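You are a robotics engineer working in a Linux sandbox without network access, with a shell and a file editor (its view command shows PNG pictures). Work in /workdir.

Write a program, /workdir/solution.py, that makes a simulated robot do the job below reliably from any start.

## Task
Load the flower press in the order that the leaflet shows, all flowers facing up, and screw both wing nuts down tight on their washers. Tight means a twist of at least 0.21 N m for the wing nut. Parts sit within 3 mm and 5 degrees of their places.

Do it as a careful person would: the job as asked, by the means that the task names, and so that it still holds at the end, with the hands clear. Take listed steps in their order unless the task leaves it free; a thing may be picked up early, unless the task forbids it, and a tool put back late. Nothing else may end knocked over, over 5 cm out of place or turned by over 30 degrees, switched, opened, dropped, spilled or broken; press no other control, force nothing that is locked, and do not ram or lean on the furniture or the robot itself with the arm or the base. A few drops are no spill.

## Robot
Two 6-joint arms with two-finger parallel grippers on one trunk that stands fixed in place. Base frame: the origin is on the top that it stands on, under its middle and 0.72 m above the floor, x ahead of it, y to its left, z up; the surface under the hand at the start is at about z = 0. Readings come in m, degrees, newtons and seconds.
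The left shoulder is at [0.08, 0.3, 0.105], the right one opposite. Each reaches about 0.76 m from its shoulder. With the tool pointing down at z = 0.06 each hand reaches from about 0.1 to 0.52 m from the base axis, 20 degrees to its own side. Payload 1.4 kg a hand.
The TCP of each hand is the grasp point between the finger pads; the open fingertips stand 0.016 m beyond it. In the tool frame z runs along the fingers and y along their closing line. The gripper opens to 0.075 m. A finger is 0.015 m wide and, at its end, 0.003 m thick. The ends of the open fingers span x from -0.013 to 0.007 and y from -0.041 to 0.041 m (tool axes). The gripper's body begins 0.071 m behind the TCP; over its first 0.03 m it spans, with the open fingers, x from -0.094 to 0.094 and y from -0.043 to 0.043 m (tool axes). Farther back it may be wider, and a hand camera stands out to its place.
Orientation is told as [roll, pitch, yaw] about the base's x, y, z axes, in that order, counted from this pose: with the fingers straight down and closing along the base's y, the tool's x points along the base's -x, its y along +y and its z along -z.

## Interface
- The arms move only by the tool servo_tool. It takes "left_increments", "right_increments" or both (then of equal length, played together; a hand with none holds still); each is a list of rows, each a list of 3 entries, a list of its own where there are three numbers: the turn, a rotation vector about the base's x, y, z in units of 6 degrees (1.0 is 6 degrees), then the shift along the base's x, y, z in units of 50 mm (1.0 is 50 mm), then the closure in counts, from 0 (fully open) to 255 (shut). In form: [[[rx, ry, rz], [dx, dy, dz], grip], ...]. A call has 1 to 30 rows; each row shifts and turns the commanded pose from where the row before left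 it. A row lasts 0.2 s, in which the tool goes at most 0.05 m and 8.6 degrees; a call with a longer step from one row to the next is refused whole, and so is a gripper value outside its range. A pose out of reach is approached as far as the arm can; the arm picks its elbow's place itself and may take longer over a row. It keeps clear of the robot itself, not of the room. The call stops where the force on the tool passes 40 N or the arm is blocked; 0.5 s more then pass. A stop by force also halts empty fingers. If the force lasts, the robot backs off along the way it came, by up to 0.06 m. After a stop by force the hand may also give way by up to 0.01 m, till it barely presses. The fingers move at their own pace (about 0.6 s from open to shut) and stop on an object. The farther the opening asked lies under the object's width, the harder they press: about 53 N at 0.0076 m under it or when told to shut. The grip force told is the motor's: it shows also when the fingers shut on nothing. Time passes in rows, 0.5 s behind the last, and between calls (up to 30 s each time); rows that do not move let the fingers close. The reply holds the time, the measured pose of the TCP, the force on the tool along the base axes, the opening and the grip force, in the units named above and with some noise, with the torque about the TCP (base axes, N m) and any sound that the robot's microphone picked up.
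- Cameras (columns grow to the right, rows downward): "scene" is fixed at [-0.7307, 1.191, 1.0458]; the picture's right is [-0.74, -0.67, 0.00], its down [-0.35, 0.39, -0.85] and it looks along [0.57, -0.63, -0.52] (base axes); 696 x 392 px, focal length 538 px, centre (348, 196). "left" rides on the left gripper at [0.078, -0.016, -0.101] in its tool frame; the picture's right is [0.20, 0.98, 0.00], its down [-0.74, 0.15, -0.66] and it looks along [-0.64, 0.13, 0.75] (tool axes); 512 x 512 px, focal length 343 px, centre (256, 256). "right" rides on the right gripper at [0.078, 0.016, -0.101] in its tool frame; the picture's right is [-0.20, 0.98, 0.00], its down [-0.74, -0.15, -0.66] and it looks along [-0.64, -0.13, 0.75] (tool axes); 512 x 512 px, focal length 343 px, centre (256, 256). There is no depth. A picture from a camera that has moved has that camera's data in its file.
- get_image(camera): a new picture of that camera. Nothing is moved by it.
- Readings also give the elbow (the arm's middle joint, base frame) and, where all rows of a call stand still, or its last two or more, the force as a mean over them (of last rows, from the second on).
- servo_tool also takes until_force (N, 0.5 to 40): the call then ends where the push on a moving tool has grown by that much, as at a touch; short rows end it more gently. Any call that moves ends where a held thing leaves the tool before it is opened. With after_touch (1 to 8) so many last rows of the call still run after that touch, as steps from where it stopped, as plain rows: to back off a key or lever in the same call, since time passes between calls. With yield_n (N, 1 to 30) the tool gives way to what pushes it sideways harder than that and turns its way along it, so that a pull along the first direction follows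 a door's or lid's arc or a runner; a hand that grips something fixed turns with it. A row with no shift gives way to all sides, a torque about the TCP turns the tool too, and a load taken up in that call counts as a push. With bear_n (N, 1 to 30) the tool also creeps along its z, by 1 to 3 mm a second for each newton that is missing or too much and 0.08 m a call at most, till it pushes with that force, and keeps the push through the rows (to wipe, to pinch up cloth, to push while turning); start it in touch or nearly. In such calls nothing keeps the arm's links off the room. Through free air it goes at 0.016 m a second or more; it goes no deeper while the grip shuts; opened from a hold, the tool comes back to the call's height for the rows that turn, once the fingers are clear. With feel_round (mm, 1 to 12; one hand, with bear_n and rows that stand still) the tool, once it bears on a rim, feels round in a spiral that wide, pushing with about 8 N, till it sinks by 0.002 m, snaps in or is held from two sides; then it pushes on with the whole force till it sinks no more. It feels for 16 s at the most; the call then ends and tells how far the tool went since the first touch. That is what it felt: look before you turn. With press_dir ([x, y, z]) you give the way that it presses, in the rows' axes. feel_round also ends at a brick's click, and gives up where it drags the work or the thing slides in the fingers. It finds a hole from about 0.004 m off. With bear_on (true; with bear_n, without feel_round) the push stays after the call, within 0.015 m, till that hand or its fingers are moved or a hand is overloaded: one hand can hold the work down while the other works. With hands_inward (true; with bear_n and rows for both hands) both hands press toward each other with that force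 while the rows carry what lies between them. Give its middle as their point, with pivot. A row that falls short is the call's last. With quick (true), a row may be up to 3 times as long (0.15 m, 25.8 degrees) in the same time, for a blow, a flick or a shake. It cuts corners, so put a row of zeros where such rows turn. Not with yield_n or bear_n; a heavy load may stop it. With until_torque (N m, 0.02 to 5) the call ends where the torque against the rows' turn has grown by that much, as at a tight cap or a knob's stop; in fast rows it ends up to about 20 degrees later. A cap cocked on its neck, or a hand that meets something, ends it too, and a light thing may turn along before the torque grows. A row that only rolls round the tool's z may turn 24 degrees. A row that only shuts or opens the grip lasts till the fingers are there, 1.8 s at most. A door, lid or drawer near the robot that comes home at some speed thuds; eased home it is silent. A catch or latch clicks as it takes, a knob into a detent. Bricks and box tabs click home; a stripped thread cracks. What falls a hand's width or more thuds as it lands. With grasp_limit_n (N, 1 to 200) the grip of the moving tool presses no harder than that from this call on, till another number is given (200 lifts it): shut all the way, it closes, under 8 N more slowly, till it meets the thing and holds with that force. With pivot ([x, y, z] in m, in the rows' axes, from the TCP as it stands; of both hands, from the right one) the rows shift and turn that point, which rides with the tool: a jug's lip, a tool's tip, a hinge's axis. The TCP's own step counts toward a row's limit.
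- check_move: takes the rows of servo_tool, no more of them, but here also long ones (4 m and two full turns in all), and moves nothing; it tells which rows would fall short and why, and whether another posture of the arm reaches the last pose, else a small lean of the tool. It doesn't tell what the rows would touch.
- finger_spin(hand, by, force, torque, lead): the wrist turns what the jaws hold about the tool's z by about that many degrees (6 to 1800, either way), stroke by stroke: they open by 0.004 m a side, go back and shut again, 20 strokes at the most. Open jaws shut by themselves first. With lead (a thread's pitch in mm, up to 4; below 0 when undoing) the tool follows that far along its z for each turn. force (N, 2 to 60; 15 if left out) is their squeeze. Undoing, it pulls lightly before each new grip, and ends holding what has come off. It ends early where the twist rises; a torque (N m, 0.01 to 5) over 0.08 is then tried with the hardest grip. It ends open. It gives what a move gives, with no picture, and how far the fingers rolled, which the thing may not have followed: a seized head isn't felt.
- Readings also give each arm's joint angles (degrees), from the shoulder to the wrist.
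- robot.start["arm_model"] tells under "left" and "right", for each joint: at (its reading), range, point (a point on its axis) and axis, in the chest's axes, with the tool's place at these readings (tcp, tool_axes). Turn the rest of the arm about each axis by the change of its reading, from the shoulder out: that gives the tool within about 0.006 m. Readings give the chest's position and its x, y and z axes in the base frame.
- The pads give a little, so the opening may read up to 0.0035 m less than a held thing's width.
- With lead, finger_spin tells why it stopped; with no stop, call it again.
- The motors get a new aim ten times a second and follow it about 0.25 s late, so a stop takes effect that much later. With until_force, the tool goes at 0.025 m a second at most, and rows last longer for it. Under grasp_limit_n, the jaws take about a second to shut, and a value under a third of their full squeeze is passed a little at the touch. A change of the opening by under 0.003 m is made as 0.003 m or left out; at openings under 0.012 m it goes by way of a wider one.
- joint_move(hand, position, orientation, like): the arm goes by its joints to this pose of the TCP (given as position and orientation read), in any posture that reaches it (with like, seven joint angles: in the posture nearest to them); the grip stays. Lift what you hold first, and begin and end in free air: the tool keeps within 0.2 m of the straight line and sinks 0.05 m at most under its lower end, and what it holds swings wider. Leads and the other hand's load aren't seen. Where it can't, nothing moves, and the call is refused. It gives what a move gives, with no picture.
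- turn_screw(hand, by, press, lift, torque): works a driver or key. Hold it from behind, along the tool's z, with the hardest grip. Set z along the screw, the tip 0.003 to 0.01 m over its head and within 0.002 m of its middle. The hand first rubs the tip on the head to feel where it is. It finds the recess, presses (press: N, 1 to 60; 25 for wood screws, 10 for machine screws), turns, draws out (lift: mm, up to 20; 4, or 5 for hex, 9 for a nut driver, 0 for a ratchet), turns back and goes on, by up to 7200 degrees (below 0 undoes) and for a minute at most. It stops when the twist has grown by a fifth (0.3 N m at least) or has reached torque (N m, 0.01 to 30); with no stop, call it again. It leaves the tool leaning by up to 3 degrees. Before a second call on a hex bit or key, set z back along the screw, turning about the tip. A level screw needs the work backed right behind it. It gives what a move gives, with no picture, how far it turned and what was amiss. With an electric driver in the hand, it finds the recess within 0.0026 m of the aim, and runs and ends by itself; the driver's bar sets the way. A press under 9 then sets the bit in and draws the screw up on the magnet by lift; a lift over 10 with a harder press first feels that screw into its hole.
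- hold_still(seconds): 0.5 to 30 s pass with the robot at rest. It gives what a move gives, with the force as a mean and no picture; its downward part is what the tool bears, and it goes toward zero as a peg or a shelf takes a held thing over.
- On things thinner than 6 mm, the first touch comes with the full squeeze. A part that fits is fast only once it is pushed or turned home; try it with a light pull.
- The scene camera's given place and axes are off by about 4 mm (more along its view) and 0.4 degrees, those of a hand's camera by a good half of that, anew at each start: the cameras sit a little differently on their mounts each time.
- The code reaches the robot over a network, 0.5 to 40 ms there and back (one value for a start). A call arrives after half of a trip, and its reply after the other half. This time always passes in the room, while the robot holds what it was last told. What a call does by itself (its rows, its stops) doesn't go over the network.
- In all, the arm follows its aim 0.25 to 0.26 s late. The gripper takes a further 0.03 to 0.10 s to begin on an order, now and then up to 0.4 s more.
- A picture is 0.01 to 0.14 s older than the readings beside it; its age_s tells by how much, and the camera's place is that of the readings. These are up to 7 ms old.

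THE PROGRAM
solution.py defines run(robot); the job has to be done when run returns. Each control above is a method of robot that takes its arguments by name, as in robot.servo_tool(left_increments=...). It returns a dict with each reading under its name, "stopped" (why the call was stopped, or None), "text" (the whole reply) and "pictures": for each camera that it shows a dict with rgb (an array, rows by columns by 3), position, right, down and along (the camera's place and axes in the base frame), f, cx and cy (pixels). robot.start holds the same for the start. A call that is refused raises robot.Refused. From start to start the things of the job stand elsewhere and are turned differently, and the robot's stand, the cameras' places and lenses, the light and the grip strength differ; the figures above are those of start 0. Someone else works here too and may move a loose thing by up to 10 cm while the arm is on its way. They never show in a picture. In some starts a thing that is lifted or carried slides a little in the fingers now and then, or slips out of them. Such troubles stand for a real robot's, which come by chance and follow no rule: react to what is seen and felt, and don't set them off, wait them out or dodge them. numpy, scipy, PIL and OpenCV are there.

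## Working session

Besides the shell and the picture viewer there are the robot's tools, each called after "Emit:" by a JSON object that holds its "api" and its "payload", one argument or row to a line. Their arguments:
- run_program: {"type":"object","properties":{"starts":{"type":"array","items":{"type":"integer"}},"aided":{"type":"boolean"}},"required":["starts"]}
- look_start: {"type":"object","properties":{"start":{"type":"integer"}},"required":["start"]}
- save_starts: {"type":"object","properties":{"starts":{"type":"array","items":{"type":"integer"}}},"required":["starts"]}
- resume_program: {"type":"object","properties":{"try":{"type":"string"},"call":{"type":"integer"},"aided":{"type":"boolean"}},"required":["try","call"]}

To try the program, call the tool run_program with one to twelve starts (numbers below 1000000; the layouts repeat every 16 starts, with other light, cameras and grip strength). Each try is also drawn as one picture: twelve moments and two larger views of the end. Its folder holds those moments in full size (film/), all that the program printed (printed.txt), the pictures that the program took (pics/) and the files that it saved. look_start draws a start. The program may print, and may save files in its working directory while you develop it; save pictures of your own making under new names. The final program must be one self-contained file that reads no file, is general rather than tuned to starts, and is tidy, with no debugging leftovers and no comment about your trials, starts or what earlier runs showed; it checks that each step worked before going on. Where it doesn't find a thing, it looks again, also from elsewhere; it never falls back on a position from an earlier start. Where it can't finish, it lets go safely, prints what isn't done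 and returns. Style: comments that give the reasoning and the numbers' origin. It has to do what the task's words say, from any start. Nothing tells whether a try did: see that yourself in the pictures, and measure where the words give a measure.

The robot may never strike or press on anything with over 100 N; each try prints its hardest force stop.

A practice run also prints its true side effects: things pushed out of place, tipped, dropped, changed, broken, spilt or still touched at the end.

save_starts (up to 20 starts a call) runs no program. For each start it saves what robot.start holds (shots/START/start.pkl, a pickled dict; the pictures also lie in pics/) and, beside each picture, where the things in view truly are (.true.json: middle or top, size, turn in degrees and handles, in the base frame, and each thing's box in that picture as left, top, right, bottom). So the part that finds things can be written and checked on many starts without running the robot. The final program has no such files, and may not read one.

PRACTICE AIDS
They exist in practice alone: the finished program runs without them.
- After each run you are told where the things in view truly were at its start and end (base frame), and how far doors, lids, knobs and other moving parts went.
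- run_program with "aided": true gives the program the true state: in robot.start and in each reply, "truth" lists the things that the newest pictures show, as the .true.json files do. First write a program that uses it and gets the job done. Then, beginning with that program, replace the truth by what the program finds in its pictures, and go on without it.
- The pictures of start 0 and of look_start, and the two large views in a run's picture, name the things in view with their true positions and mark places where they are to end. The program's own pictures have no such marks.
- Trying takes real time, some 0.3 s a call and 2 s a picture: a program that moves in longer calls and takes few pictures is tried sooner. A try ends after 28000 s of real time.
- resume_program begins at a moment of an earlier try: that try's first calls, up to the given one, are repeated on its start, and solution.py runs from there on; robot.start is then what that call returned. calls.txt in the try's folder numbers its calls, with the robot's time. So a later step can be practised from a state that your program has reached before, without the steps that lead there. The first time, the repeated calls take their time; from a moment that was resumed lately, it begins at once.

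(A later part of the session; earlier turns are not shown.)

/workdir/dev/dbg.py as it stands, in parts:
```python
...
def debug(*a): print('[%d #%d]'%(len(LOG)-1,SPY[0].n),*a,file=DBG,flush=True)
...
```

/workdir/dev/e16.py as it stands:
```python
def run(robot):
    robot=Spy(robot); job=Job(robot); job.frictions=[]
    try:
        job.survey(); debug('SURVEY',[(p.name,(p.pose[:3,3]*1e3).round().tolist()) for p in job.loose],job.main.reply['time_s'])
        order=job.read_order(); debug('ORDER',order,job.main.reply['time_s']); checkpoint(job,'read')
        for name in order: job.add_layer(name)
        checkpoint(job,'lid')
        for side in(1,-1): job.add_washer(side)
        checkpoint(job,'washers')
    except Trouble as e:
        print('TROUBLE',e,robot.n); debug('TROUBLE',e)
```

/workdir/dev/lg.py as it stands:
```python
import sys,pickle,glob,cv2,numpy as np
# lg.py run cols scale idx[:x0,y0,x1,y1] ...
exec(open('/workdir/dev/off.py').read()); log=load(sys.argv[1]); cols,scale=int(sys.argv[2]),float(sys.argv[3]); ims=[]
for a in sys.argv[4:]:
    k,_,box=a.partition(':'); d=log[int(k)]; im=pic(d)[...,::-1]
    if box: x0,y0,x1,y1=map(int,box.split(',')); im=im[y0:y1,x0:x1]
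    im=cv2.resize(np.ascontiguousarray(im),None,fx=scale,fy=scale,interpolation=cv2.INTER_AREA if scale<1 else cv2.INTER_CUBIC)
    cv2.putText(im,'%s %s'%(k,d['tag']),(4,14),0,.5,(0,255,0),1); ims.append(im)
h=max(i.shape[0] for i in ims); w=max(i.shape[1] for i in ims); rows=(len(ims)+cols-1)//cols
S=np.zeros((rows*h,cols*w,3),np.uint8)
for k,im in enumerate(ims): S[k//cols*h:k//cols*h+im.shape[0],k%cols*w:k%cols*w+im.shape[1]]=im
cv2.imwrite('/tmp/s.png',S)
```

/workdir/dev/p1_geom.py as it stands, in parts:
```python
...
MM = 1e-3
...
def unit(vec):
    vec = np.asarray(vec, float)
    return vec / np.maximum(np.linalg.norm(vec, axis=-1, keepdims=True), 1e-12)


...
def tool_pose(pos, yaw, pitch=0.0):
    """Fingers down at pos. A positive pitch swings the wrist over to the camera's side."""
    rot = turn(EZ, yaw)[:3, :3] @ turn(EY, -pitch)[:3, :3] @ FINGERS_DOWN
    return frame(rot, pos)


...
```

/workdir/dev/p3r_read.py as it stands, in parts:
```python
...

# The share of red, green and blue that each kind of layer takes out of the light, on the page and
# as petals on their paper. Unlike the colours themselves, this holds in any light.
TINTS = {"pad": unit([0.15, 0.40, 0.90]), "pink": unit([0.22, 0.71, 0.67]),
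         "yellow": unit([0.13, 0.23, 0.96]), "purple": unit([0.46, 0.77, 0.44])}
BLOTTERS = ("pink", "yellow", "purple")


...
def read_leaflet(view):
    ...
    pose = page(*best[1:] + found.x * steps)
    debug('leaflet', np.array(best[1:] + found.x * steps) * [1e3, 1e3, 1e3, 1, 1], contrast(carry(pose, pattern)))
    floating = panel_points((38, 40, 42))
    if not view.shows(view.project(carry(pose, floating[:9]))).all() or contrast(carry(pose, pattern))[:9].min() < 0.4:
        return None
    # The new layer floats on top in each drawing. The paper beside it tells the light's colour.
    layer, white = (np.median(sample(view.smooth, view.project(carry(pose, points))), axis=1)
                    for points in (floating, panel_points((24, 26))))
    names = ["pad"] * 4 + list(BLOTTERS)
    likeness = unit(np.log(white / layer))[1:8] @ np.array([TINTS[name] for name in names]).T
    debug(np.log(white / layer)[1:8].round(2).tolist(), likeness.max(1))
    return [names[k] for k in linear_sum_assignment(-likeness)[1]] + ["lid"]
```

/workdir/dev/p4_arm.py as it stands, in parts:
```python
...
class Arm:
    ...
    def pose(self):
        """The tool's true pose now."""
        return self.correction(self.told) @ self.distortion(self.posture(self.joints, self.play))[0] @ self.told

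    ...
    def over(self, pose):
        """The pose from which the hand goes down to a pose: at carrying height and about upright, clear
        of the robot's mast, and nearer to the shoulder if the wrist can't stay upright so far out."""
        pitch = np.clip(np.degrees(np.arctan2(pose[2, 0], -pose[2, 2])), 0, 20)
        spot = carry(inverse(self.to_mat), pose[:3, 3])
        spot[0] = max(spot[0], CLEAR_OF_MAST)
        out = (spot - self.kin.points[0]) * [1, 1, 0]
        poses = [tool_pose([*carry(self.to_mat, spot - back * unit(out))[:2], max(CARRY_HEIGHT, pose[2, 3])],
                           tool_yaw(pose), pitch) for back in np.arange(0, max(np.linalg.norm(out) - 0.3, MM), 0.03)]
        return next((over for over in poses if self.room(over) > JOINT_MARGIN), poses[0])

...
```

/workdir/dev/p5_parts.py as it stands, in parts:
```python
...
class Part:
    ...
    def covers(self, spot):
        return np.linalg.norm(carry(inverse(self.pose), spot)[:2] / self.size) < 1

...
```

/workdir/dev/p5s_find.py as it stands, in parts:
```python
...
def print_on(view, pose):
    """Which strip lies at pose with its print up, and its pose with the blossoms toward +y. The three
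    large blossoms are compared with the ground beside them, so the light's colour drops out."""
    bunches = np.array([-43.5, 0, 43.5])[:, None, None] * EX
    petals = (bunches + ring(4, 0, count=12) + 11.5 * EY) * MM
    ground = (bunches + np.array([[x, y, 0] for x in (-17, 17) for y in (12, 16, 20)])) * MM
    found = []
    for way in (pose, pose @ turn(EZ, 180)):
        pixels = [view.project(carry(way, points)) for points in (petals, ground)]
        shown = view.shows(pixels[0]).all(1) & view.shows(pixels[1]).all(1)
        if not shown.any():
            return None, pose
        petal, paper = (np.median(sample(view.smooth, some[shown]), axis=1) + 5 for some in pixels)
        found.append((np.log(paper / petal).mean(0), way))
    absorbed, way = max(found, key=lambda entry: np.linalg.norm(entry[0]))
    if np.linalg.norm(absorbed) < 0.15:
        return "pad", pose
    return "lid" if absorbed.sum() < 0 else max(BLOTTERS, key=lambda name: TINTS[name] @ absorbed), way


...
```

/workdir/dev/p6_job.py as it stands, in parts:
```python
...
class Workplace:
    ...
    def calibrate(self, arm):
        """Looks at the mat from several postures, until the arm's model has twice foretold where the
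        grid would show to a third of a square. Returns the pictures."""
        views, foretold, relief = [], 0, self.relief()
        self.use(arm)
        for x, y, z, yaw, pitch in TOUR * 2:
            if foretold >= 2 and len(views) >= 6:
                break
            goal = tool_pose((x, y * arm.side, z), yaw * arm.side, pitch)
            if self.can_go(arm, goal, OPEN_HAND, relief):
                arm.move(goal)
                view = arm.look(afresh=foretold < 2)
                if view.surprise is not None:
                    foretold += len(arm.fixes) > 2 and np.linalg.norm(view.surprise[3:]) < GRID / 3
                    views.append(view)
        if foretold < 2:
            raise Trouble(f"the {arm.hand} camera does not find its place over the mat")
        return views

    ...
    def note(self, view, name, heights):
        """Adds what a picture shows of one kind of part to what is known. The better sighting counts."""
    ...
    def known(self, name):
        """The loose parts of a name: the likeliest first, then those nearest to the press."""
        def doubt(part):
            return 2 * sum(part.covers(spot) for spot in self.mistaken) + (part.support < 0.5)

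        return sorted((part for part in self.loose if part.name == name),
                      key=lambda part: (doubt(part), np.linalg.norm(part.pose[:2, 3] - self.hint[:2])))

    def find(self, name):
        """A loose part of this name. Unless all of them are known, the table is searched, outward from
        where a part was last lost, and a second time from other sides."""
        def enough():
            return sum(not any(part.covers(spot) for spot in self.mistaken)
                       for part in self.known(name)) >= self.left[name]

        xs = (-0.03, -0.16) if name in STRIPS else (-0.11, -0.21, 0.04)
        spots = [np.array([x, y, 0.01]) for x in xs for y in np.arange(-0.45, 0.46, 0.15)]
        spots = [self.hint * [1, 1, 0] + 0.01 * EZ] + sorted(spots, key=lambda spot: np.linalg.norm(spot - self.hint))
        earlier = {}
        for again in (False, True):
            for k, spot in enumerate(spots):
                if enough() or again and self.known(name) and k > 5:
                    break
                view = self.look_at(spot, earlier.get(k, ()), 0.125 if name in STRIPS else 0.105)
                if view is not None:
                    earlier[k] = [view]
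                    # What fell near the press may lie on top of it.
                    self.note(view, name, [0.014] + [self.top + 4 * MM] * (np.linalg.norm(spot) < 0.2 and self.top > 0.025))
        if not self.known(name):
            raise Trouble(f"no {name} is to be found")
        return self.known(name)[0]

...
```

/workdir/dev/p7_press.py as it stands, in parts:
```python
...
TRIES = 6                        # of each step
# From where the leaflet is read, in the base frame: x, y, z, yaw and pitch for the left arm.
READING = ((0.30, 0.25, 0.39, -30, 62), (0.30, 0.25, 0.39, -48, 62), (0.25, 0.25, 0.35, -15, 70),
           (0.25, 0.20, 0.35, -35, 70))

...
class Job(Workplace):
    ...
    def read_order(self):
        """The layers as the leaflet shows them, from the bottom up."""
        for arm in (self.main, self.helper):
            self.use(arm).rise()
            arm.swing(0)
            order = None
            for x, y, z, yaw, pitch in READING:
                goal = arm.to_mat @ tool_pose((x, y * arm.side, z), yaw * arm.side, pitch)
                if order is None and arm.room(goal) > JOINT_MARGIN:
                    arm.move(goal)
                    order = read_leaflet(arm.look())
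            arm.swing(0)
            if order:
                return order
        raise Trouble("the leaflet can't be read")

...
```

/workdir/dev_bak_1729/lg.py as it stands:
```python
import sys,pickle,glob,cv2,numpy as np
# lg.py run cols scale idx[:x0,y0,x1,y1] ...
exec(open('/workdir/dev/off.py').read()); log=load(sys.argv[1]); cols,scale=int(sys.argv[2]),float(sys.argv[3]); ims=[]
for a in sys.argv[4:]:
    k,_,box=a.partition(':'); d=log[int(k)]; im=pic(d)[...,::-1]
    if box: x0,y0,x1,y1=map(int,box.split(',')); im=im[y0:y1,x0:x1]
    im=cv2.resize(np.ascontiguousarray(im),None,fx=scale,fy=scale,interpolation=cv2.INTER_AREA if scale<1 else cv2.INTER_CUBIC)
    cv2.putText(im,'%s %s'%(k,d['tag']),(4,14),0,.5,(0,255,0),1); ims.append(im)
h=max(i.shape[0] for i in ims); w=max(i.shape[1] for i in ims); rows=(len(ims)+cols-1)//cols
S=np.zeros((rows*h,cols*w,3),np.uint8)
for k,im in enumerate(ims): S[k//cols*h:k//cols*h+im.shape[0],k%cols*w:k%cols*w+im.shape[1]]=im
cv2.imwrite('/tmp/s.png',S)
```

```bash
cd /workdir/runs && for s in 108 109 110; do echo == $s; cut -c1-220 026_start$s/debug.txt | head -90; done
```

```text
== 108
[-1 #4] look 0 r calibrate [ -1.83  -0.83   0.99 -24.49  -4.77  -6.75]
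[0 #7] look 1 r calibrate [-0.1  -0.12 -0.08 -0.73  0.09  0.35]
[1 #10] look 2 r calibrate [-0.22  0.04 -0.07  1.24 -0.76  0.37]
[2 #13] look 3 r calibrate [ 0.11 -0.08  0.06 -0.25  0.36  0.01]
[5 #19] note pink [  -0.01   -0.05    0.01   -0.26 -227.04   17.18] 0.82 649 0 False
[5 #19] note yellow [  -0.58   -0.29    0.17   -0.05 -309.05   16.84] 0.79 467 0 False
[5 #19] note purple [   0.05   -0.      0.06   -0.29 -145.19   17.17] 0.79 542 0 False
[5 #19] note lid [  -0.06   -0.02   -0.21    2.21 -391.39   23.42] 0.58 139 0 False
[5 #19] note yellow [   0.38   -0.19    0.     -0.35 -308.9    17.2 ] 0.79 668 1 False
[5 #19] note pink [   0.75   -0.14   -0.01   -0.44 -227.36   17.54] 0.77 493 1 False
[5 #19] note lid [   0.13   -1.64    0.6     5.05 -393.     18.91] 0.55 286 1 False
[5 #19] note pink [   1.22    0.14    0.23   -0.27 -227.66   17.49] 0.75 614 1 False
[5 #19] note purple [   0.     -0.11    0.02   -0.23 -145.09   16.98] 0.7 353 1 False
[5 #19] note yellow [   0.35   -0.07    0.03   -0.3  -308.98   17.51] 0.84 890 1 False
[5 #19] note pink [  -0.12   -0.03    0.02   -0.52 -226.91   17.49] 0.84 760 1 False
[5 #19] note yellow [  -0.13    0.04   -0.     -0.68 -308.59   17.53] 0.82 617 1 False
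[5 #19] note yellow [   0.25   -0.17   -0.09   -0.47 -309.1    17.49] 0.75 740 1 False
[5 #19] note pink [   0.29   -0.      0.18    2.87 -224.25   15.09] 0.65 226 1 False
[5 #19] note lid [   0.13   -0.03   -0.1     2.57 -389.63   23.61] 0.64 499 1 False
[5 #19] note pink [   0.08   -0.12    0.     -0.29 -226.96   17.12] 0.84 765 1 False
[5 #19] note purple [   0.28   -0.18    0.04   -0.17 -145.08   16.88] 0.82 625 1 False
[5 #19] note yellow [  -0.37    0.     -0.15    0.13 -309.94   15.2 ] 0.77 456 1 False
[5 #24] look 6 l calibrate [ -0.84  -1.71   1.03 -28.94   0.07  -4.86]
[6 #27] look 7 l calibrate [-0.15 -0.16  0.02 -0.86  0.85 -1.53]
[7 #30] look 8 l calibrate UNFIXED
[8 #33] look 9 l calibrate [0.04 0.05 0.04 0.54 0.72 0.01]
[9 #36] look 10 l calibrate [-0.18 -0.2   0.11 -1.18  0.69  0.1 ]
[12 #42] note pad [  0.02  -0.06  -0.07  -0.09 145.    18.76] 0.81 700 0 False
[12 #42] note pad [ -0.03  -0.12   0.03  -0.32 227.25  19.21] 0.8 684 0 False
[12 #42] note pad [  0.17  -0.07   0.07  -0.32 309.43  19.04] 0.79 472 0 False
[12 #42] note pad [  0.13  -0.07  -0.01  -0.25 145.19  19.17] 0.8 564 1 False
[12 #42] note pad [  0.16   0.03  -0.06  -0.18 227.38  19.33] 0.79 706 1 False
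[12 #42] note pad [  0.11  -0.1    0.01  -0.2  145.21  19.01] 0.79 488 1 False
[12 #42] note pad [  0.09  -0.09   0.    -0.26 309.34  19.37] 0.81 838 1 False
[12 #42] note pad [ -0.2   -0.18  -0.17  -0.33 308.72  19.61] 0.77 571 1 False
[12 #42] note pad [ -0.14  -0.21  -0.14  -0.44 226.86  19.71] 0.8 692 1 False
[12 #42] note pad [ -0.14  -0.2   -0.22  -0.03 391.01  19.05] 0.7 291 0 False
[12 #42] note pad [  0.09   0.03  -0.03   0.08 145.62  19.24] 0.79 1290 1 False
[12 #42] note pad [ -0.04  -0.14  -0.05  -0.1  145.05  18.85] 0.8 700 1 False
[13 #46] press [ -0.    -0.   -89.92   0.05  -0.16   0.  ] 0.59
[13 #46] SURVEY [('yellow', [-0.0, -309.0, 18.0]), ('lid', [3.0, -390.0, 24.0]), ('pink', [-0.0, -227.0, 17.0]), ('purple', [-0.0, -145.0, 17.0]), ('pad', [-0.0, 227.0, 19.0]), ('pad', [-0.0, 309.0, 19.0]), ('pad', [-0.0
[13 #50] look 14 l read_order UNFIXED
[14 #50] leaflet [276.59 -94.79 372.29   6.29  30.54] [0.95 0.83 0.8  0.92 0.41 0.23 0.62 0.77 0.8  0.04]
[14 #52] look 15 l read_order UNFIXED
[15 #52] leaflet [284.17 -22.29 362.29   2.78  31.59] [0.58 0.84 0.8  0.74 0.93 0.67 0.9  0.74 0.89 0.64]
[15 #54] look 16 l read_order UNFIXED
[16 #54] leaflet [278.02 -95.65 368.64   6.68  29.47] [0.39 0.82 0.8  0.93 0.09 0.04 0.81 0.92 0.8  0.3 ]
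[16 #59] look 17 r read_order UNFIXED
[17 #59] leaflet [ 259.23 -230.54  376.08    1.28   29.38] [0.75 0.71 0.85 0.22 0.02 0.28 0.65 0.76 0.1  0.38]
[17 #61] look 18 r read_order UNFIXED
[18 #61] leaflet [270.69 -42.05 370.52   5.52  28.64] [0.53 0.82 0.8  0.77 0.85 0.79 0.78 0.78 0.73 0.85]
[18 #61] [[0.2800000011920929, 0.6899999976158142, 1.149999976158142], [0.09000000357627869, 0.3400000035762787, 0.3100000023841858], [0.2800000011920929, 0.7400000095367432, 1.399999976158142], [0.07000000029802322, 0.1
[18 #62] ORDER ['pad', 'pink', 'pad', 'yellow', 'pad', 'purple', 'pad', 'lid'] 88.5
[18 #62] checkpoint read 62
[18 #64] grip left pad True 15 0 [-20.25 145.61  27.94] 39
[19 #67] hover pad [  0.18  -0.09   0.01  -0.15 145.04  18.98] 0.75
[19 #73] closed [-0.2  -0.13 -0.03 -0.95  0.76  0.12] 0.0536 11.1
[20 #74] gripped [-0.13 -0.38  0.18  0.35  0.23 -0.31] 0.73 [   0.21 -164.94   -0.54  -16.27   -0.08   13.87]
[21 #79] track [  7.57   7.   -88.61  -1.5   15.04  68.36] slip [ 0.43  5.46  0.31 -0.09  0.04 -1.11] 0.74 0.09
[22 #93] track [  4.     3.96 -89.48  -0.24  19.13  58.11] slip [-0.24 -0.56  0.06 -2.07  0.07  1.9 ] 0.74 0.49
[22 #93] entered [-0.87 19.31  0.3  19.99] [  2.49 -12.24]
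[23 #95] track [  6.95   6.22 -89.25  -0.62  16.37  64.96] slip [ 0.05  3.45  0.07 -0.35 -0.01 -0.47] 0.72 0.27
[24 #109] track [  4.     4.08 -89.46  -0.43  19.23  58.09] slip [ 0.04  0.05 -0.1  -3.03 -0.03  1.82] 0.71 0.34
[24 #109] entered [-1.11 19.39  0.15 20.1 ] [  2.61 -12.38]
[25 #111] track [  7.54   6.37 -89.43  -0.63  16.17  65.89] slip [ 0.37  3.86  0.12 -0.7   0.01 -0.31] 0.72 0.14
[26 #125] track [  4.65   4.61 -89.7   -0.37  19.04  57.27] slip [-0.34  0.7  -0.26 -3.5  -0.03  2.49] 0.71 0.3
[26 #125] entered [-0.7  19.15 -0.13 20.06] [  2.88 -14.28]
[27 #127] track [  7.54   6.9  -89.62  -0.44  16.54  64.41] slip [-0.01  4.07  0.03 -0.25  0.02 -0.33] 0.71 0.15
[28 #141] track [  5.6    5.08 -89.75  -0.53  19.22  55.95] slip [ 0.11  2.08 -0.01 -5.17 -0.03  2.32] 0.69 0.16
[28 #141] entered [-0.78 19.25 -0.34 20.46] [  2.88 -16.9 ]
[29 #143] track [  7.89   7.91 -89.68  -0.39  16.51  62.35] slip [-0.01  4.1   0.04 -0.16  0.02  0.12] 0.71 0.09
[30 #157] track [  5.7    5.43 -89.85  -0.23  19.02  55.35] slip [-0.03  1.83  0.02 -4.38 -0.05  1.72] 0.68 0.29
[30 #157] entered [-0.33 19.02 -0.2  20.32] [  2.69 -17.91]
[31 #159] track [  8.89   8.09 -90.     0.36  15.95  62.61] slip [ 0.07  4.8   0.12 -0.29  0.09  0.66] 0.69 0.08
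[32 #173] track [  6.33   5.5  -86.55   3.13  10.21  53.14] slip [0.06 3.28 3.75 1.17 2.89 2.31] 0.29 0.07
[32 #173] RECOVER the pad does not show in the left hand
[32 #175] TROUBLE there is no place for the pad
== 109
[-1 #4] look 0 r calibrate [-4.79  1.97  0.15 10.19 13.89  3.34]
[0 #7] look 1 r calibrate [ 0.11  0.01 -0.18  1.03  0.92 -3.13]
[1 #10] look 2 r calibrate [-0.09  0.28 -0.28 -0.45 -0.61  0.27]
[2 #13] look 3 r calibrate [-0.12  0.07 -0.03  1.23 -0.25  0.3 ]
[5 #19] note purple [   0.16   -0.09    0.06   -0.78 -145.08   17.8 ] 0.81 718 0 False
[5 #19] note pink [  -0.37   -0.19   -0.     -0.55 -226.87   17.71] 0.8 680 0 False
[5 #19] note purple [  -0.05   -0.03    0.04   -1.04 -145.46   18.2 ] 0.73 493 1 False
[5 #19] note yellow [  -0.24   -0.58    0.22   -0.42 -308.17   18.28] 0.81 492 0 False
[5 #19] note yellow [   0.15   -0.05   -0.03   -0.7  -309.03   18.  ] 0.77 655 1 False
[5 #19] note lid [   1.01   -1.62    0.5     4.19 -392.74   19.44] 0.58 323 0 False
[5 #19] note pink [   1.27   -0.09    0.03   -0.96 -228.14   18.49] 0.71 391 1 False
[5 #19] note purple [   2.02   -0.05    0.09   -0.28 -146.74   17.5 ] 0.68 349 1 False
[5 #19] note pink [   2.83   -0.25   -0.06   -0.3  -227.12   16.19] 0.76 585 1 False
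[5 #19] note yellow [  -0.05   -0.21   -0.04   -1.49 -309.32   18.52] 0.83 878 1 False
[5 #19] note yellow [  -0.78   -0.16    0.08   -0.48 -308.81   17.19] 0.79 584 1 False
[5 #19] note pink [   0.28   -0.39    0.09   -0.96 -226.72   18.45] 0.79 664 1 False
[5 #19] note purple [   1.56   -0.04    0.03    0.14 -145.74   17.3 ] 0.73 1099 1 False
[5 #24] look 6 l calibrate [-3.83 -3.53 -2.07 -8.4  21.08 -8.03]
[6 #27] look 7 l calibrate [ 0.    0.31 -0.14  0.26  1.95  1.54]
[7 #30] look 8 l calibrate [ 1.24 -0.03  0.16 -1.03 -1.47  0.38]
[8 #33] look 9 l calibrate [0.14 0.28 0.04 1.03 0.07 0.87]
[11 #39] note pad [ -0.05  -0.32  -0.01  -0.65 144.99  19.16] 0.84 743 0 False
[11 #39] note pad [  0.13  -0.07  -0.03  -0.29 227.23  19.32] 0.83 765 0 False
[11 #39] note pad [  0.04  -0.09  -0.02  -0.24 309.17  19.3 ] 0.83 526 0 False
[11 #39] note pad [ -0.02   0.09  -0.13  -0.46 145.33  19.59] 0.83 623 1 False
[11 #39] note pad [  0.1   -0.05   0.16   4.68 394.66  15.03] 0.62 164 0 False
[11 #39] note pad [ -0.07  -0.19   0.05  -0.09 309.44  18.89] 0.82 734 1 False
[11 #39] note pad [ -0.08  -0.21   0.01   0.04 227.42  18.75] 0.83 541 1 False
[11 #39] note pad [  0.37   0.01   0.1   -0.41 391.16  19.4 ] 0.74 516 1 False
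[11 #39] note pad [ -0.17  -0.04   0.02  -0.33 309.42  19.63] 0.84 913 1 False
[11 #39] note pad [ -0.04  -0.     0.01  -0.24 227.44  19.45] 0.83 703 1 False
[11 #39] note pad [ -0.04  -0.15   0.12  -0.2  145.29  19.04] 0.81 477 1 False
[11 #39] note pad [ -0.06  -0.09  -0.    -0.   145.68  19.47] 0.83 1364 1 False
[11 #39] note pad [ -0.2   -0.07  -0.    -0.01 145.57  19.46] 0.83 1198 1 False
[12 #42] press [  0.     0.   -90.02   0.    -0.1    0.  ] 0.54
[12 #42] SURVEY [('pink', [-1.0, -227.0, 18.0]), ('lid', [4.0, -393.0, 19.0]), ('yellow', [-1.0, -309.0, 19.0]), ('purple', [0.0, -146.0, 17.0]), ('pad', [-0.0, 227.0, 19.0]), ('pad', [-0.0, 391.0, 19.0]), ('pad', [-0.0,
[12 #46] look 13 l read_order UNFIXED
[13 #46] leaflet [267.12  42.17 369.55   3.83  30.5 ] [0.68 0.94 0.72 0.76 0.84 0.62 0.72 0.76 0.87 0.75]
[13 #46] [[0.10999999940395355, 0.30000001192092896, 0.8999999761581421], [0.05000000074505806, 0.1599999964237213, 0.14000000059604645], [0.10000000149011612, 0.25999999046325684, 0.7799999713897705], [0.039999999105930
[13 #47] ORDER ['pad', 'pink', 'pad', 'pad', 'pad', 'purple', 'yellow', 'lid'] 75.0
[13 #47] checkpoint read 47
[13 #48] grip left pad True 15 0 [-20.33 145.69  28.13] 42
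[14 #52] hover pad [  0.23  -0.1    0.02  -0.29 145.1   19.2 ] 0.77
[14 #55] closed [-0.04  0.13 -0.14  0.8  -0.04  0.1 ] 0.0536 11.1
[15 #56] gripped [-0.06 -0.16 -0.06  0.18  0.14 -0.26] 0.77 [   0.44 -165.24   -0.25  -18.24   -0.15   13.51]
[16 #61] track [  4.67   6.23 -89.02  -3.8   15.85  69.19] slip [-0.07  3.42  0.26 -0.14  0.09 -0.74] 0.73 0.24
[17 #75] track [  3.34   2.46 -88.8   -4.94  19.56  59.74] slip [ 1.05 -0.99  0.32 -0.61  0.03  1.01] 0.74 0.69
[17 #75] entered [-6.66 19.58 -3.06 19.98] [ 1.87 -8.87]
[18 #77] track [  5.02   5.76 -88.88  -4.5   16.71  66.23] slip [ 0.51  2.61 -0.   -0.32 -0.05 -0.29] 0.73 0.28
[19 #91] track [  3.41   3.24 -88.79  -5.22  19.49  59.18] slip [ 0.88 -0.29  0.16 -0.75 -0.02  1.01] 0.73 0.69
[19 #91] entered [-6.99 19.42 -3.36 19.94] [  2.01 -10.16]
[20 #93] track [  5.71   5.97 -89.03  -4.56  16.57  65.31] slip [ 0.63  3.17 -0.15 -0.37 -0.06 -0.43] 0.72 0.25
[21 #107] track [  3.51   3.9  -88.91  -5.26  19.37  58.64] slip [ 0.39  0.28  0.1  -1.01  0.01  1.13] 0.7 0.66
[21 #107] entered [-6.85 19.21 -3.61 19.83] [  2.1  -11.44]
[22 #109] track [  6.23   6.21 -89.36  -4.37  16.51  64.91] slip [ 0.48  3.43 -0.31 -0.4  -0.13 -0.34] 0.74 0.22
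[23 #123] track [  3.44   4.16 -88.87  -5.6   19.09  58.49] slip [ 0.56  0.22  0.11 -1.6   0.09  1.65] 0.73 0.46
[23 #123] entered [-7.3  19.19 -3.98 19.87] [  2.61 -11.59]
[24 #125] track [  6.04   5.57 -89.08  -5.06  17.02  63.65] slip [ 0.9   2.61  0.   -0.2   0.03 -0.5 ] 0.74 0.19
[25 #139] track [  8.03  -0.24 -88.84  -6.    19.05  57.79] slip [ 6.5   0.11  0.32 -1.11 -0.05  3.04] 0.74 0.18
[25 #139] entered [-7.63 19.14 -3.65 19.85] [  2.03 -12.36]
[26 #141] track [  5.93   5.6  -89.59  -4.21  17.49  63.44] slip [ 1.12  2.59 -0.72 -0.36 -0.12 -0.58] 0.74 0.2
[26 #155] RECOVER the pad has slipped out of the left hand
[27 #160] placed pad [ 0.06 -0.14  0.11 -0.12 -0.56  0.26] 0.37 pad
[28 #165] note pad [  0.55  -1.17 -89.98 -34.53 -20.65  -1.52] 0.62 313 0 False
[28 #165] note purple [  -0.25   -0.03   -0.19    1.38 -147.82   15.06] 0.79 260 1 False
[28 #165] RECOVER the pad lies where neither hand gets at it
[29 #169] placed pad [ 0.08  1.1   0.38  0.02  0.1  -2.25] 0.38 pad
[30 #174] note pad [ -0.65   0.31 -90.   -31.77  -6.63  12.77] 0.62 421 0 False
[30 #174] RECOVER the pad lies where neither hand gets at it
[31 #178] placed pad [ 0.08  1.11  0.36 -0.    0.02 -2.13] 0.38 pad
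[32 #183] note pad [  0.51  -0.56 -89.98 -31.8   -8.17  11.  ] 0.62 384 0 False
[32 #183] RECOVER the pad lies where neither hand gets at it
[33 #187] placed pad [ 0.04  1.1   0.31 -0.02  0.11 -2.19] 0.38 pad
[34 #192] note pad [ -0.17   0.26 -89.96 -31.77  -8.71  10.98] 0.63 400 0 False
[34 #192] RECOVER the pad lies where neither hand gets at it
[35 #196] placed pad [ 0.09  1.16  0.36 -0.08  0.03 -2.  ] 0.37 pad
[36 #201] note pad [  0.05  -0.42 -90.   -31.79  -7.84  10.82] 0.61 386 0 False
[36 #201] RECOVER the pad lies where neither hand gets at it
[37 #205] placed pad [ 0.14  1.17  0.39 -0.11  0.02 -1.99] 0.38 pad
[37 #205] TROUBLE laying the pad has failed 6 times
== 110
[-1 #4] look 0 r calibrate [ 0.49 -0.89  0.38  3.55 11.79 -3.17]
[0 #7] look 1 r calibrate [-0.12 -0.08  0.06 -0.59  1.03 -0.21]
[1 #10] look 2 r calibrate [-0.16  0.25 -0.16  0.51 -1.05  0.2 ]
[2 #13] look 3 r calibrate [-0.28 -0.06 -0.01  0.64 -0.06  0.1 ]
[5 #19] note purple [   0.14   -0.08    0.05   -0.16 -145.12   16.94] 0.88 847 0 False
[5 #19] note pink [   0.07   -0.16   -0.04   -0.33 -227.     17.2 ] 0.87 851 0 False
[5 #19] note purple [   0.25   -0.2     0.     -0.23 -145.13   17.02] 0.86 673 1 False
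[5 #19] note yellow [  -0.34    0.01   -0.21    0.22 -310.23   15.18] 0.81 479 0 False
[5 #19] note yellow [  -0.03   -0.15   -0.     -0.22 -308.91   17.07] 0.85 786 1 False
[5 #19] note pink [   0.5     0.07    0.11   -0.88 -227.97   18.64] 0.78 504 1 False
[5 #19] note lid [   1.49   -1.73    0.65    4.52 -393.17   19.  ] 0.61 347 0 False
[5 #19] note purple [   1.55    0.04    0.25   -0.19 -146.37   17.42] 0.73 394 1 False
[5 #19] note pink [   1.61    0.      0.09   -0.19 -227.59   17.22] 0.82 722 1 False
[5 #19] note yellow [   0.14   -0.17    0.     -0.36 -309.04   17.38] 0.87 946 1 False
[5 #19] note yellow [  -0.37   -0.34    0.16    0.49 -310.25   15.32] 0.76 524 1 False
[5 #19] note pink [   0.11   -0.07   -0.01   -0.49 -226.89   17.49] 0.83 738 1 False
[5 #19] note purple [   1.03   -0.07   -0.02   -0.02 -145.55   17.21] 0.8 1305 1 False
[5 #24] look 6 l calibrate [-1.35 -1.96 -2.14  5.66  9.31 -5.12]
[6 #27] look 7 l calibrate [-0.15  0.29 -0.02 -0.52 -0.3   0.7 ]
[7 #30] look 8 l calibrate UNFIXED
[8 #33] look 9 l calibrate [0.46 0.23 0.06 0.37 0.63 1.54]
[9 #36] look 10 l calibrate [ 0.1   0.12 -0.01  1.34  0.02  0.11]
[11 #42] look 12 l calibrate UNFIXED
[13 #45] note pad [  0.04  -0.26  -0.02  -0.51 144.98  19.13] 0.84 818 0 False
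[13 #45] note pad [  0.24  -0.08  -0.01  -0.19 227.11  19.08] 0.82 788 0 False
[13 #45] note pad [  0.11  -0.17  -0.03  -0.17 309.07  19.22] 0.82 509 0 False
[13 #45] note pad [  0.07  -0.06  -0.05  -0.26 145.12  19.19] 0.82 622 1 False
[13 #45] note pad [  0.17   0.02   0.02  -0.23 227.37  19.39] 0.82 716 1 False
[13 #45] note pad [  0.18   0.01  -0.    -0.19 145.34  19.09] 0.81 501 1 False
[13 #45] note pad [  0.02  -0.04   0.03  -0.32 309.34  19.53] 0.85 934 1 False
[13 #45] note pad [  0.34   0.03  -0.06   0.02 144.99  19.15] 0.82 1441 1 False
[13 #45] note pad [  0.02  -0.1    0.06  -0.06 145.04  19.23] 0.83 1165 1 False
[13 #45] note pad [ -0.04  -0.22  -0.02  -0.39 144.99  18.98] 0.83 777 1 False
[14 #49] press [  0.    -0.   -89.95   0.06  -0.05   0.  ] 0.58
[14 #49] SURVEY [('pink', [-0.0, -227.0, 17.0]), ('lid', [5.0, -393.0, 19.0]), ('yellow', [-0.0, -309.0, 17.0]), ('purple', [-0.0, -146.0, 17.0]), ('pad', [-0.0, 227.0, 19.0]), ('pad', [-0.0, 309.0, 20.0]), ('pad', [0.0,
[14 #53] look 15 l read_order UNFIXED
[15 #53] leaflet [265.19  28.98 370.13  -0.95  31.  ] [0.67 0.93 0.78 0.76 0.86 0.84 0.8  0.75 0.91 0.82]
[15 #53] [[0.11999999731779099, 0.3799999952316284, 1.090000033378601], [0.03999999910593033, 0.1599999964237213, 0.15000000596046448], [0.11999999731779099, 0.3199999928474426, 0.9700000286102295], [0.03999999910593033,
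[15 #54] ORDER ['pad', 'pink', 'pad', 'yellow', 'pad', 'purple', 'pad', 'lid'] 82.7
[15 #54] checkpoint read 54
[16 #58] note pad [  1.1   -0.1    0.11   2.5  147.23  16.66] 0.81 441 1 False
[18 #68] note pad [  0.17  -0.1    0.01  -0.26 227.19  19.15] 0.81 732 1 False
[18 #68] note pad [  0.21  -0.12   0.02  -0.26 145.19  19.05] 0.83 799 1 False
[19 #74] note pink [  -0.31   -0.35    0.     -0.29 -227.12   17.31] 0.86 713 1 False
[19 #74] note yellow [  -0.14   -0.29   -0.05   -0.38 -308.98   17.57] 0.84 408 1 False
[19 #74] note purple [  -0.32    0.02   -0.1    -0.07 -145.65   15.35] 0.81 712 1 False
[20 #80] note pad [  0.09  -0.48  -0.25   4.01 146.77  15.14] 0.67 178 1 False
```

```bash
cd /workdir/runs && sed -n '/^#5[4-9] /,/^#6[6] /p' 026_start109/replies.txt | cut -c1-520 | head -40; sed -n '50,62p' 026_start110/debug.txt | cut -c1-900
```

```text
#54 servo_tool {'left_increments': ([-0.24, 0.18, -0.29, 0.05, -1.06, -0.02], 2, 31)}
   stopped=None time_s: 81.7 | left_position: [0.2571, 0.2056, 0.0245] | left_orientation: [3.3, -10.9, 1.6] | left_force: [1.9, 0.1, 0.6] | left_wrist_torque: [-0.03, 0.14, -0.05] | left_gripper_width: 0.066 | left_finger_force: 0.0 | left_joint angles: [26.4, -6.3, 0.0, 133.0, 45.2, 98.0, 27.7] | left joints allow a turn about the tool's z of: [160.0, -90.0]
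#55 servo_tool {'left_increments': ([0.0, 0.0, 0.0, 0.0, 0.0, 0.0], 1, 255), 'grasp_limit_n': 8}
   stopped=None time_s: 83.9 | left_position: [0.2574, 0.2051, 0.024] | left_orientation: [3.4, -10.9, 1.4] | left_force: [-3.0, 2.8, -0.9] | left_mean force: [-0.24, 0.7, 0.33] | left_wrist_torque: [-0.1, 0.01, -0.05] | left_gripper_width: 0.0536 | left_finger_force: 11.1 | left_joint angles: [26.5, -6.2, 0.0, 133.0, 45.1, 98.1, 27.7] | left joints allow a turn about the tool's z of: [160.0, -90.0]
#56 get_image {'camera': 'left'}
   stopped=None 
#57 servo_tool {'left_increments': ([0.09, 0.31, -0.01, -2.13, 1.24, 22.46], 3, 255)}
   stopped=None time_s: 85.1 | left_position: [0.2586, 0.2054, 0.0451] | left_orientation: [3.2, -11.2, 1.7] | left_force: [1.0, -0.6, -3.6] | left_wrist_torque: [-0.03, -0.11, 0.05] | left_gripper_width: 0.0536 | left_finger_force: 10.1 | left_joint angles: [26.2, -8.1, 0.0, 129.6, 50.1, 98.1, 27.6] | left joints allow a turn about the tool's z of: [160.0, -90.0]
#58 servo_tool {'left_increments': ([-1.09, 16.11, 0.21, -1.65, -1.88, 52.16], 4, 255)}
   stopped=None time_s: 86.4 | left_position: [0.2594, 0.2042, 0.0977] | left_orientation: [3.0, 4.0, 2.3] | left_force: [-5.2, 1.0, -1.4] | left_wrist_torque: [0.05, -0.06, 0.08] | left_gripper_width: 0.0536 | left_finger_force: 10.1 | left_joint angles: [21.8, 2.4, 0.0, 109.2, 73.2, 91.1, 24.1] | left joints allow a turn about the tool's z of: [150.0, -100.0]
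#59 servo_tool {'left_increments': ([-4.03, 3.43, -90.0, 26.04, -115.82, 0.04], 13, 255)}
   stopped=None time_s: 89.5 | left_position: [0.2814, 0.0971, 0.1017] | left_orientation: [-2.3, 7.4, -87.0] | left_force: [-2.8, 8.6, -2.6] | left_wrist_torque: [0.01, 0.0, 0.2] | left_gripper_width: 0.0536 | left_finger_force: 10.7 | left_joint angles: [49.1, 20.2, 0.0, 87.7, 79.3, 92.6, -37.5] | left joints allow a turn about the tool's z of: [80.0, -160.0]
#60 servo_tool {'left_increments': ([-16.0, -0.32, 1.28, 0.69, -2.02, -20.36], 5, 255)}
   stopped=None time_s: 91.1 | left_position: [0.2762, 0.1006, 0.0786] | left_orientation: [-4.1, -7.0, -86.7] | left_force: [4.2, -2.8, 2.1] | left_wrist_torque: [0.17, 0.0, 0.05] | left_gripper_width: 0.0536 | left_finger_force: 10.9 | left_joint angles: [44.1, 10.4, 0.0, 103.0, 64.2, 82.2, -42.7] | left joints allow a turn about the tool's z of: [70.0, -170.0]
#61 get_image {'camera': 'left'}
   stopped=None 
#62 servo_tool {'left_increments': ([-3.88, 0.15, -0.38, -2.2, -2.29, -7.05], 2, 255)}
   stopped=None time_s: 92.0 | left_position: [0.2751, 0.1029, 0.0707] | left_orientation: [-3.9, -9.6, -86.5] | left_force: [2.9, -0.2, 3.6] | left_wrist_torque: [0.17, 0.03, 0.11] | left_gripper_width: 0.0536 | left_finger_force: 10.8 | left_joint angles: [43.0, 8.3, 0.0, 107.1, 60.3, 80.6, -43.4] | left joints allow a turn about the tool's z of: [70.0, -170.0]
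#63 servo_tool {'left_increments': ([0.08, 0.17, 0.07, -0.81, -2.2, -0.59], 2, 255)}
   stopped=None time_s: 92.9 | left_position: [0.2747, 0.1024, 0.0707] | left_orientation: [-3.9, -9.6, -86.6] | left_force: [-0.8, 9.9, 0.9] | left_wrist_torque: [-0.13, -0.01, 0.04] | left_gripper_width: 0.0536 | left_finger_force: 10.7 | left_joint angles: [43.2, 8.4, 0.0, 107.0, 60.3, 80.6, -43.4] | left joints allow a turn about the tool's z of: [70.0, -170.0]
#64 servo_tool {'left_increments': ([0.01, 0.04, 0.01, -0.12, -0.75, -0.15], 2, 255)}
   stopped=None time_s: 93.9 | left_position: [0.2747, 0.1024, 0.0707] | left_orientation: [-3.9, -9.5, -86.6] | left_force: [-1.3, 9.7, 1.2] | left_wrist_torque: [-0.14, 0.0, 0.05] | left_gripper_width: 0.0536 | left_finger_force: 10.1 | left_joint angles: [43.2, 8.4, 0.0, 107.0, 60.3, 80.6, -43.4] | left joints allow a turn about the tool's z of: [70.0, -170.0]
#65 servo_tool {'left_increments': ([0.03, 0.03, -0.02, -0.2, -0.3, -0.17], 2, 255)}
   stopped=None time_s: 94.8 | left_position: [0.2745, 0.1022, 0.0704] | left_orientation: [-3.9, -9.4, -86.6] | left_force: [-3.9, 11.3, -0.5] | left_wrist_torque: [-0.13, 0.02, 0.05] | left_gripper_width: 0.0536 | left_finger_force: 10.6 | left_joint angles: [43.2, 8.5, 0.0, 106.9, 60.4, 80.7, -43.4] | left joints allow a turn about the tool's z of: [70.0, -170.0]
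#66 servo_tool {'left_increments': ([-0.02, -0.02, -0.01, -0.02, 0.15, 0.14], 2, 255)}
```

```bash
cd /workdir/runs && grep -h '\[\[' 026_*/debug.txt | python3 -c "
import sys,re
for l in sys.stdin:
    a=l[l.index('[['):l.index(']]')+2]; print([[round(x,2) for x in r] for r in eval(a)])
"; cd /workdir/dev; python3 lg.py 026_start108 3 0.7 14 15 16 17 18; cp /tmp/s.png /tmp/a.png; python3 lg.py 026_start109 1 2 13:0,0,512,390
```

```text
[[0.28, 0.69, 1.15], [0.09, 0.34, 0.31], [0.28, 0.74, 1.4], [0.07, 0.16, 0.76], [0.35, 0.81, 1.36], [0.42, 0.68, 0.43], [0.34, 0.82, 1.49]]
[[0.11, 0.3, 0.9], [0.05, 0.16, 0.14], [0.1, 0.26, 0.78], [0.04, 0.09, 0.27], [0.1, 0.3, 0.93], [0.1, 0.21, 0.12], [0.09, 0.27, 0.84]]
[[0.12, 0.38, 1.09], [0.04, 0.16, 0.15], [0.12, 0.32, 0.97], [0.04, 0.08, 0.37], [0.13, 0.37, 1.12], [0.16, 0.29, 0.16], [0.12, 0.33, 1.03]]
[[0.12, 0.29, 0.81], [0.05, 0.15, 0.13], [0.12, 0.25, 0.7], [0.05, 0.09, 0.28], [0.12, 0.28, 0.85], [0.13, 0.22, 0.12], [0.13, 0.29, 0.82]]
```

View /tmp/a.png

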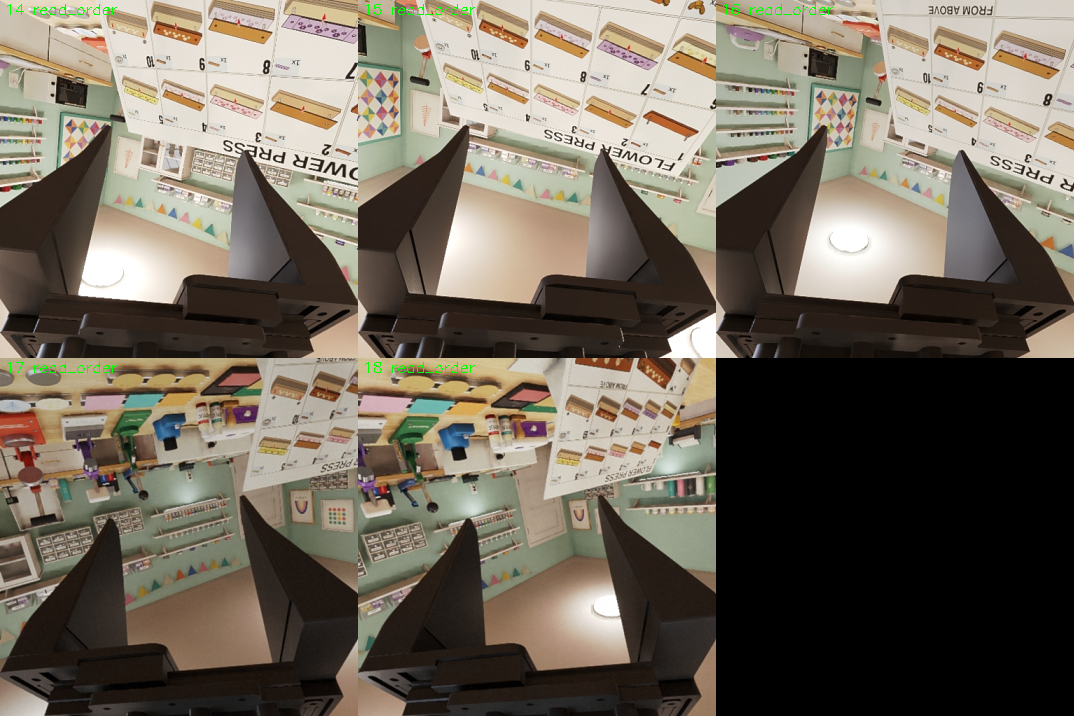

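View /tmp/s.png

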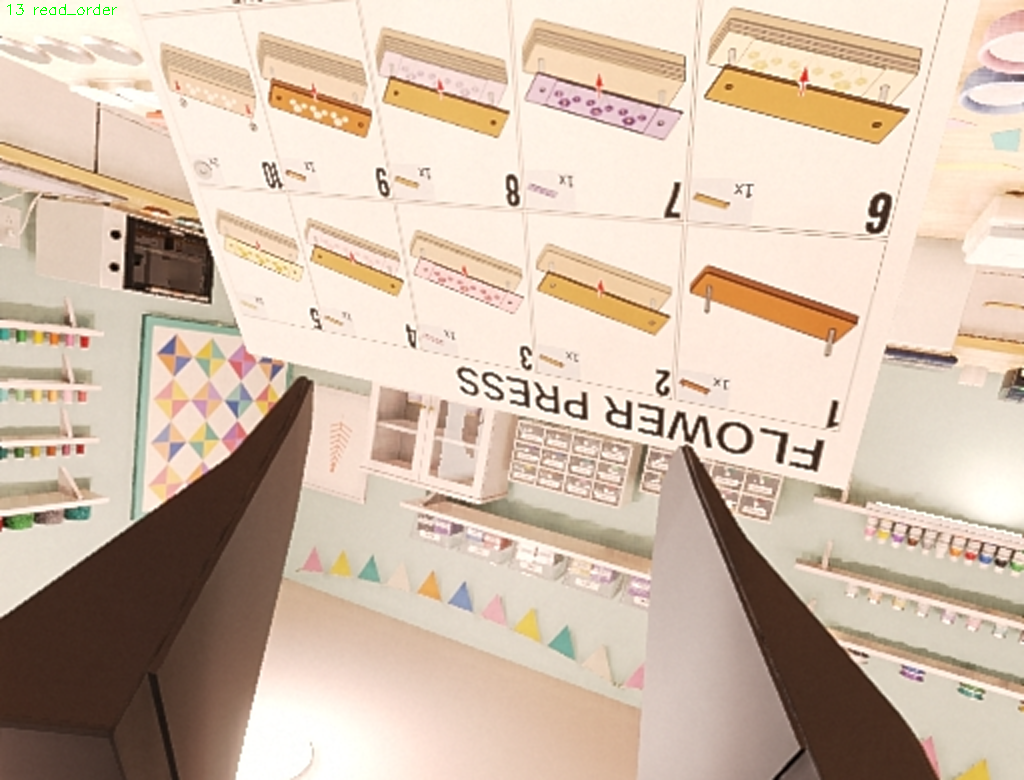

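```bash
cd /workdir/dev && python3 - <<'E'
import re
def sub(f,a,b):
    s=open(f).read(); assert s.count(a)==1,(f,a,s.count(a)); open(f,'w').write(s.replace(a,b))
sub('p4_arm.py',"pitch = np.clip(np.degrees(np.arctan2(pose[2, 0], -pose[2, 2])), 0, 20)","pitch = np.clip(np.degrees(np.arctan2(-pose[2, 0], -pose[2, 2])), -10, 30)")
sub('p3r_read.py','''    names = ["pad"] * 4 + list(BLOTTERS)
    likeness = unit(np.log(white / layer))[1:8] @ np.array([TINTS[name] for name in names]).T
    debug(np.log(white / layer)[1:8].round(2).tolist(), likeness.max(1))
    return [names[k] for k in linear_sum_assignment(-likeness)[1]] + ["lid"]
''','''    absorbed = np.log(white / layer)[1:8]
    # The pads are the four darkest. The three blotters are told apart by their tints.
    pale = np.argsort(np.linalg.norm(absorbed, axis=1))[:len(BLOTTERS)]
    likeness = unit(absorbed[pale]) @ np.array(list(BLOTTERS.values())).T
    names = {pale[row]: list(BLOTTERS)[col] for row, col in zip(*linear_sum_assignment(-likeness))}
    debug(absorbed.astype(float).round(2).tolist(), likeness.max(1))
    return [names.get(k, "pad") for k in range(len(absorbed))] + ["lid"]
''')
sub('p3r_read.py','''# The share of red, green and blue that each kind of layer takes out of the light, on the page and
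# as petals on their paper. Unlike the colours themselves, this holds in any light.
TINTS = {"pad": unit([0.15, 0.40, 0.90]), "pink": unit([0.22, 0.71, 0.67]),
         "yellow": unit([0.13, 0.23, 0.96]), "purple": unit([0.46, 0.77, 0.44])}
BLOTTERS = ("pink", "yellow", "purple")
''','''# The share of red, green and blue that each blotter's flowers take out of the light, on the page
# and on their paper. Unlike the colours themselves, this holds in any light.
BLOTTERS = {"pink": unit([0.22, 0.71, 0.67]), "yellow": unit([0.13, 0.23, 0.96]), "purple": unit([0.46, 0.77, 0.44])}
''')
sub('p5s_find.py','TINTS[name] @','BLOTTERS[name] @')
sub('p7_press.py','''# From where the leaflet is read, in the base frame: x, y, z, yaw and pitch for the left arm.
READING = ((0.30, 0.25, 0.39, -30, 62), (0.30, 0.25, 0.39, -48, 62), (0.25, 0.25, 0.35, -15, 70),
           (0.25, 0.20, 0.35, -35, 70))''','''# From where the leaflet is read: x, y, z, yaw and pitch for the left arm, mirrored for the right.
READING = ((0.02, 0.20, 0.39, -30, 62), (0.00, 0.20, 0.39, -45, 62), (-0.03, 0.20, 0.35, -15, 70),
           (-0.03, 0.15, 0.35, -35, 70))''')
sub('p7_press.py','goal = arm.to_mat @ tool_pose((x, y * arm.side, z)','goal = tool_pose((x, y * arm.side, z)')
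sub('p6_job.py','''        """A loose part of this name. Unless all of them are known, the table is searched, outward from
        where a part was last lost, and a second time from other sides."""
        def enough():
            return sum(not any(part.covers(spot) for spot in self.mistaken)
                       for part in self.known(name)) >= self.left[name]
''','''        """A loose part of this name. If none is known, the table is searched, outward from where a part
        was last lost, and a second time from other sides."""
        def enough():
            return any(not any(part.covers(spot) for spot in self.mistaken) for part in self.known(name))
''')
sub('p6_job.py','''                    self.note(view, name, [0.014] + [self.top + 4 * MM] * (np.linalg.norm(spot) < 0.2 and self.top > 0.025))''',
'''                    on_stack = np.linalg.norm(spot) < 0.2 and self.top > 0.025
                    self.note(view, name, [0.014, self.top + 4 * MM] if on_stack else [0.014])''')
E
python3 build.py dbg.py e16.py
```

```text
(no output)
```

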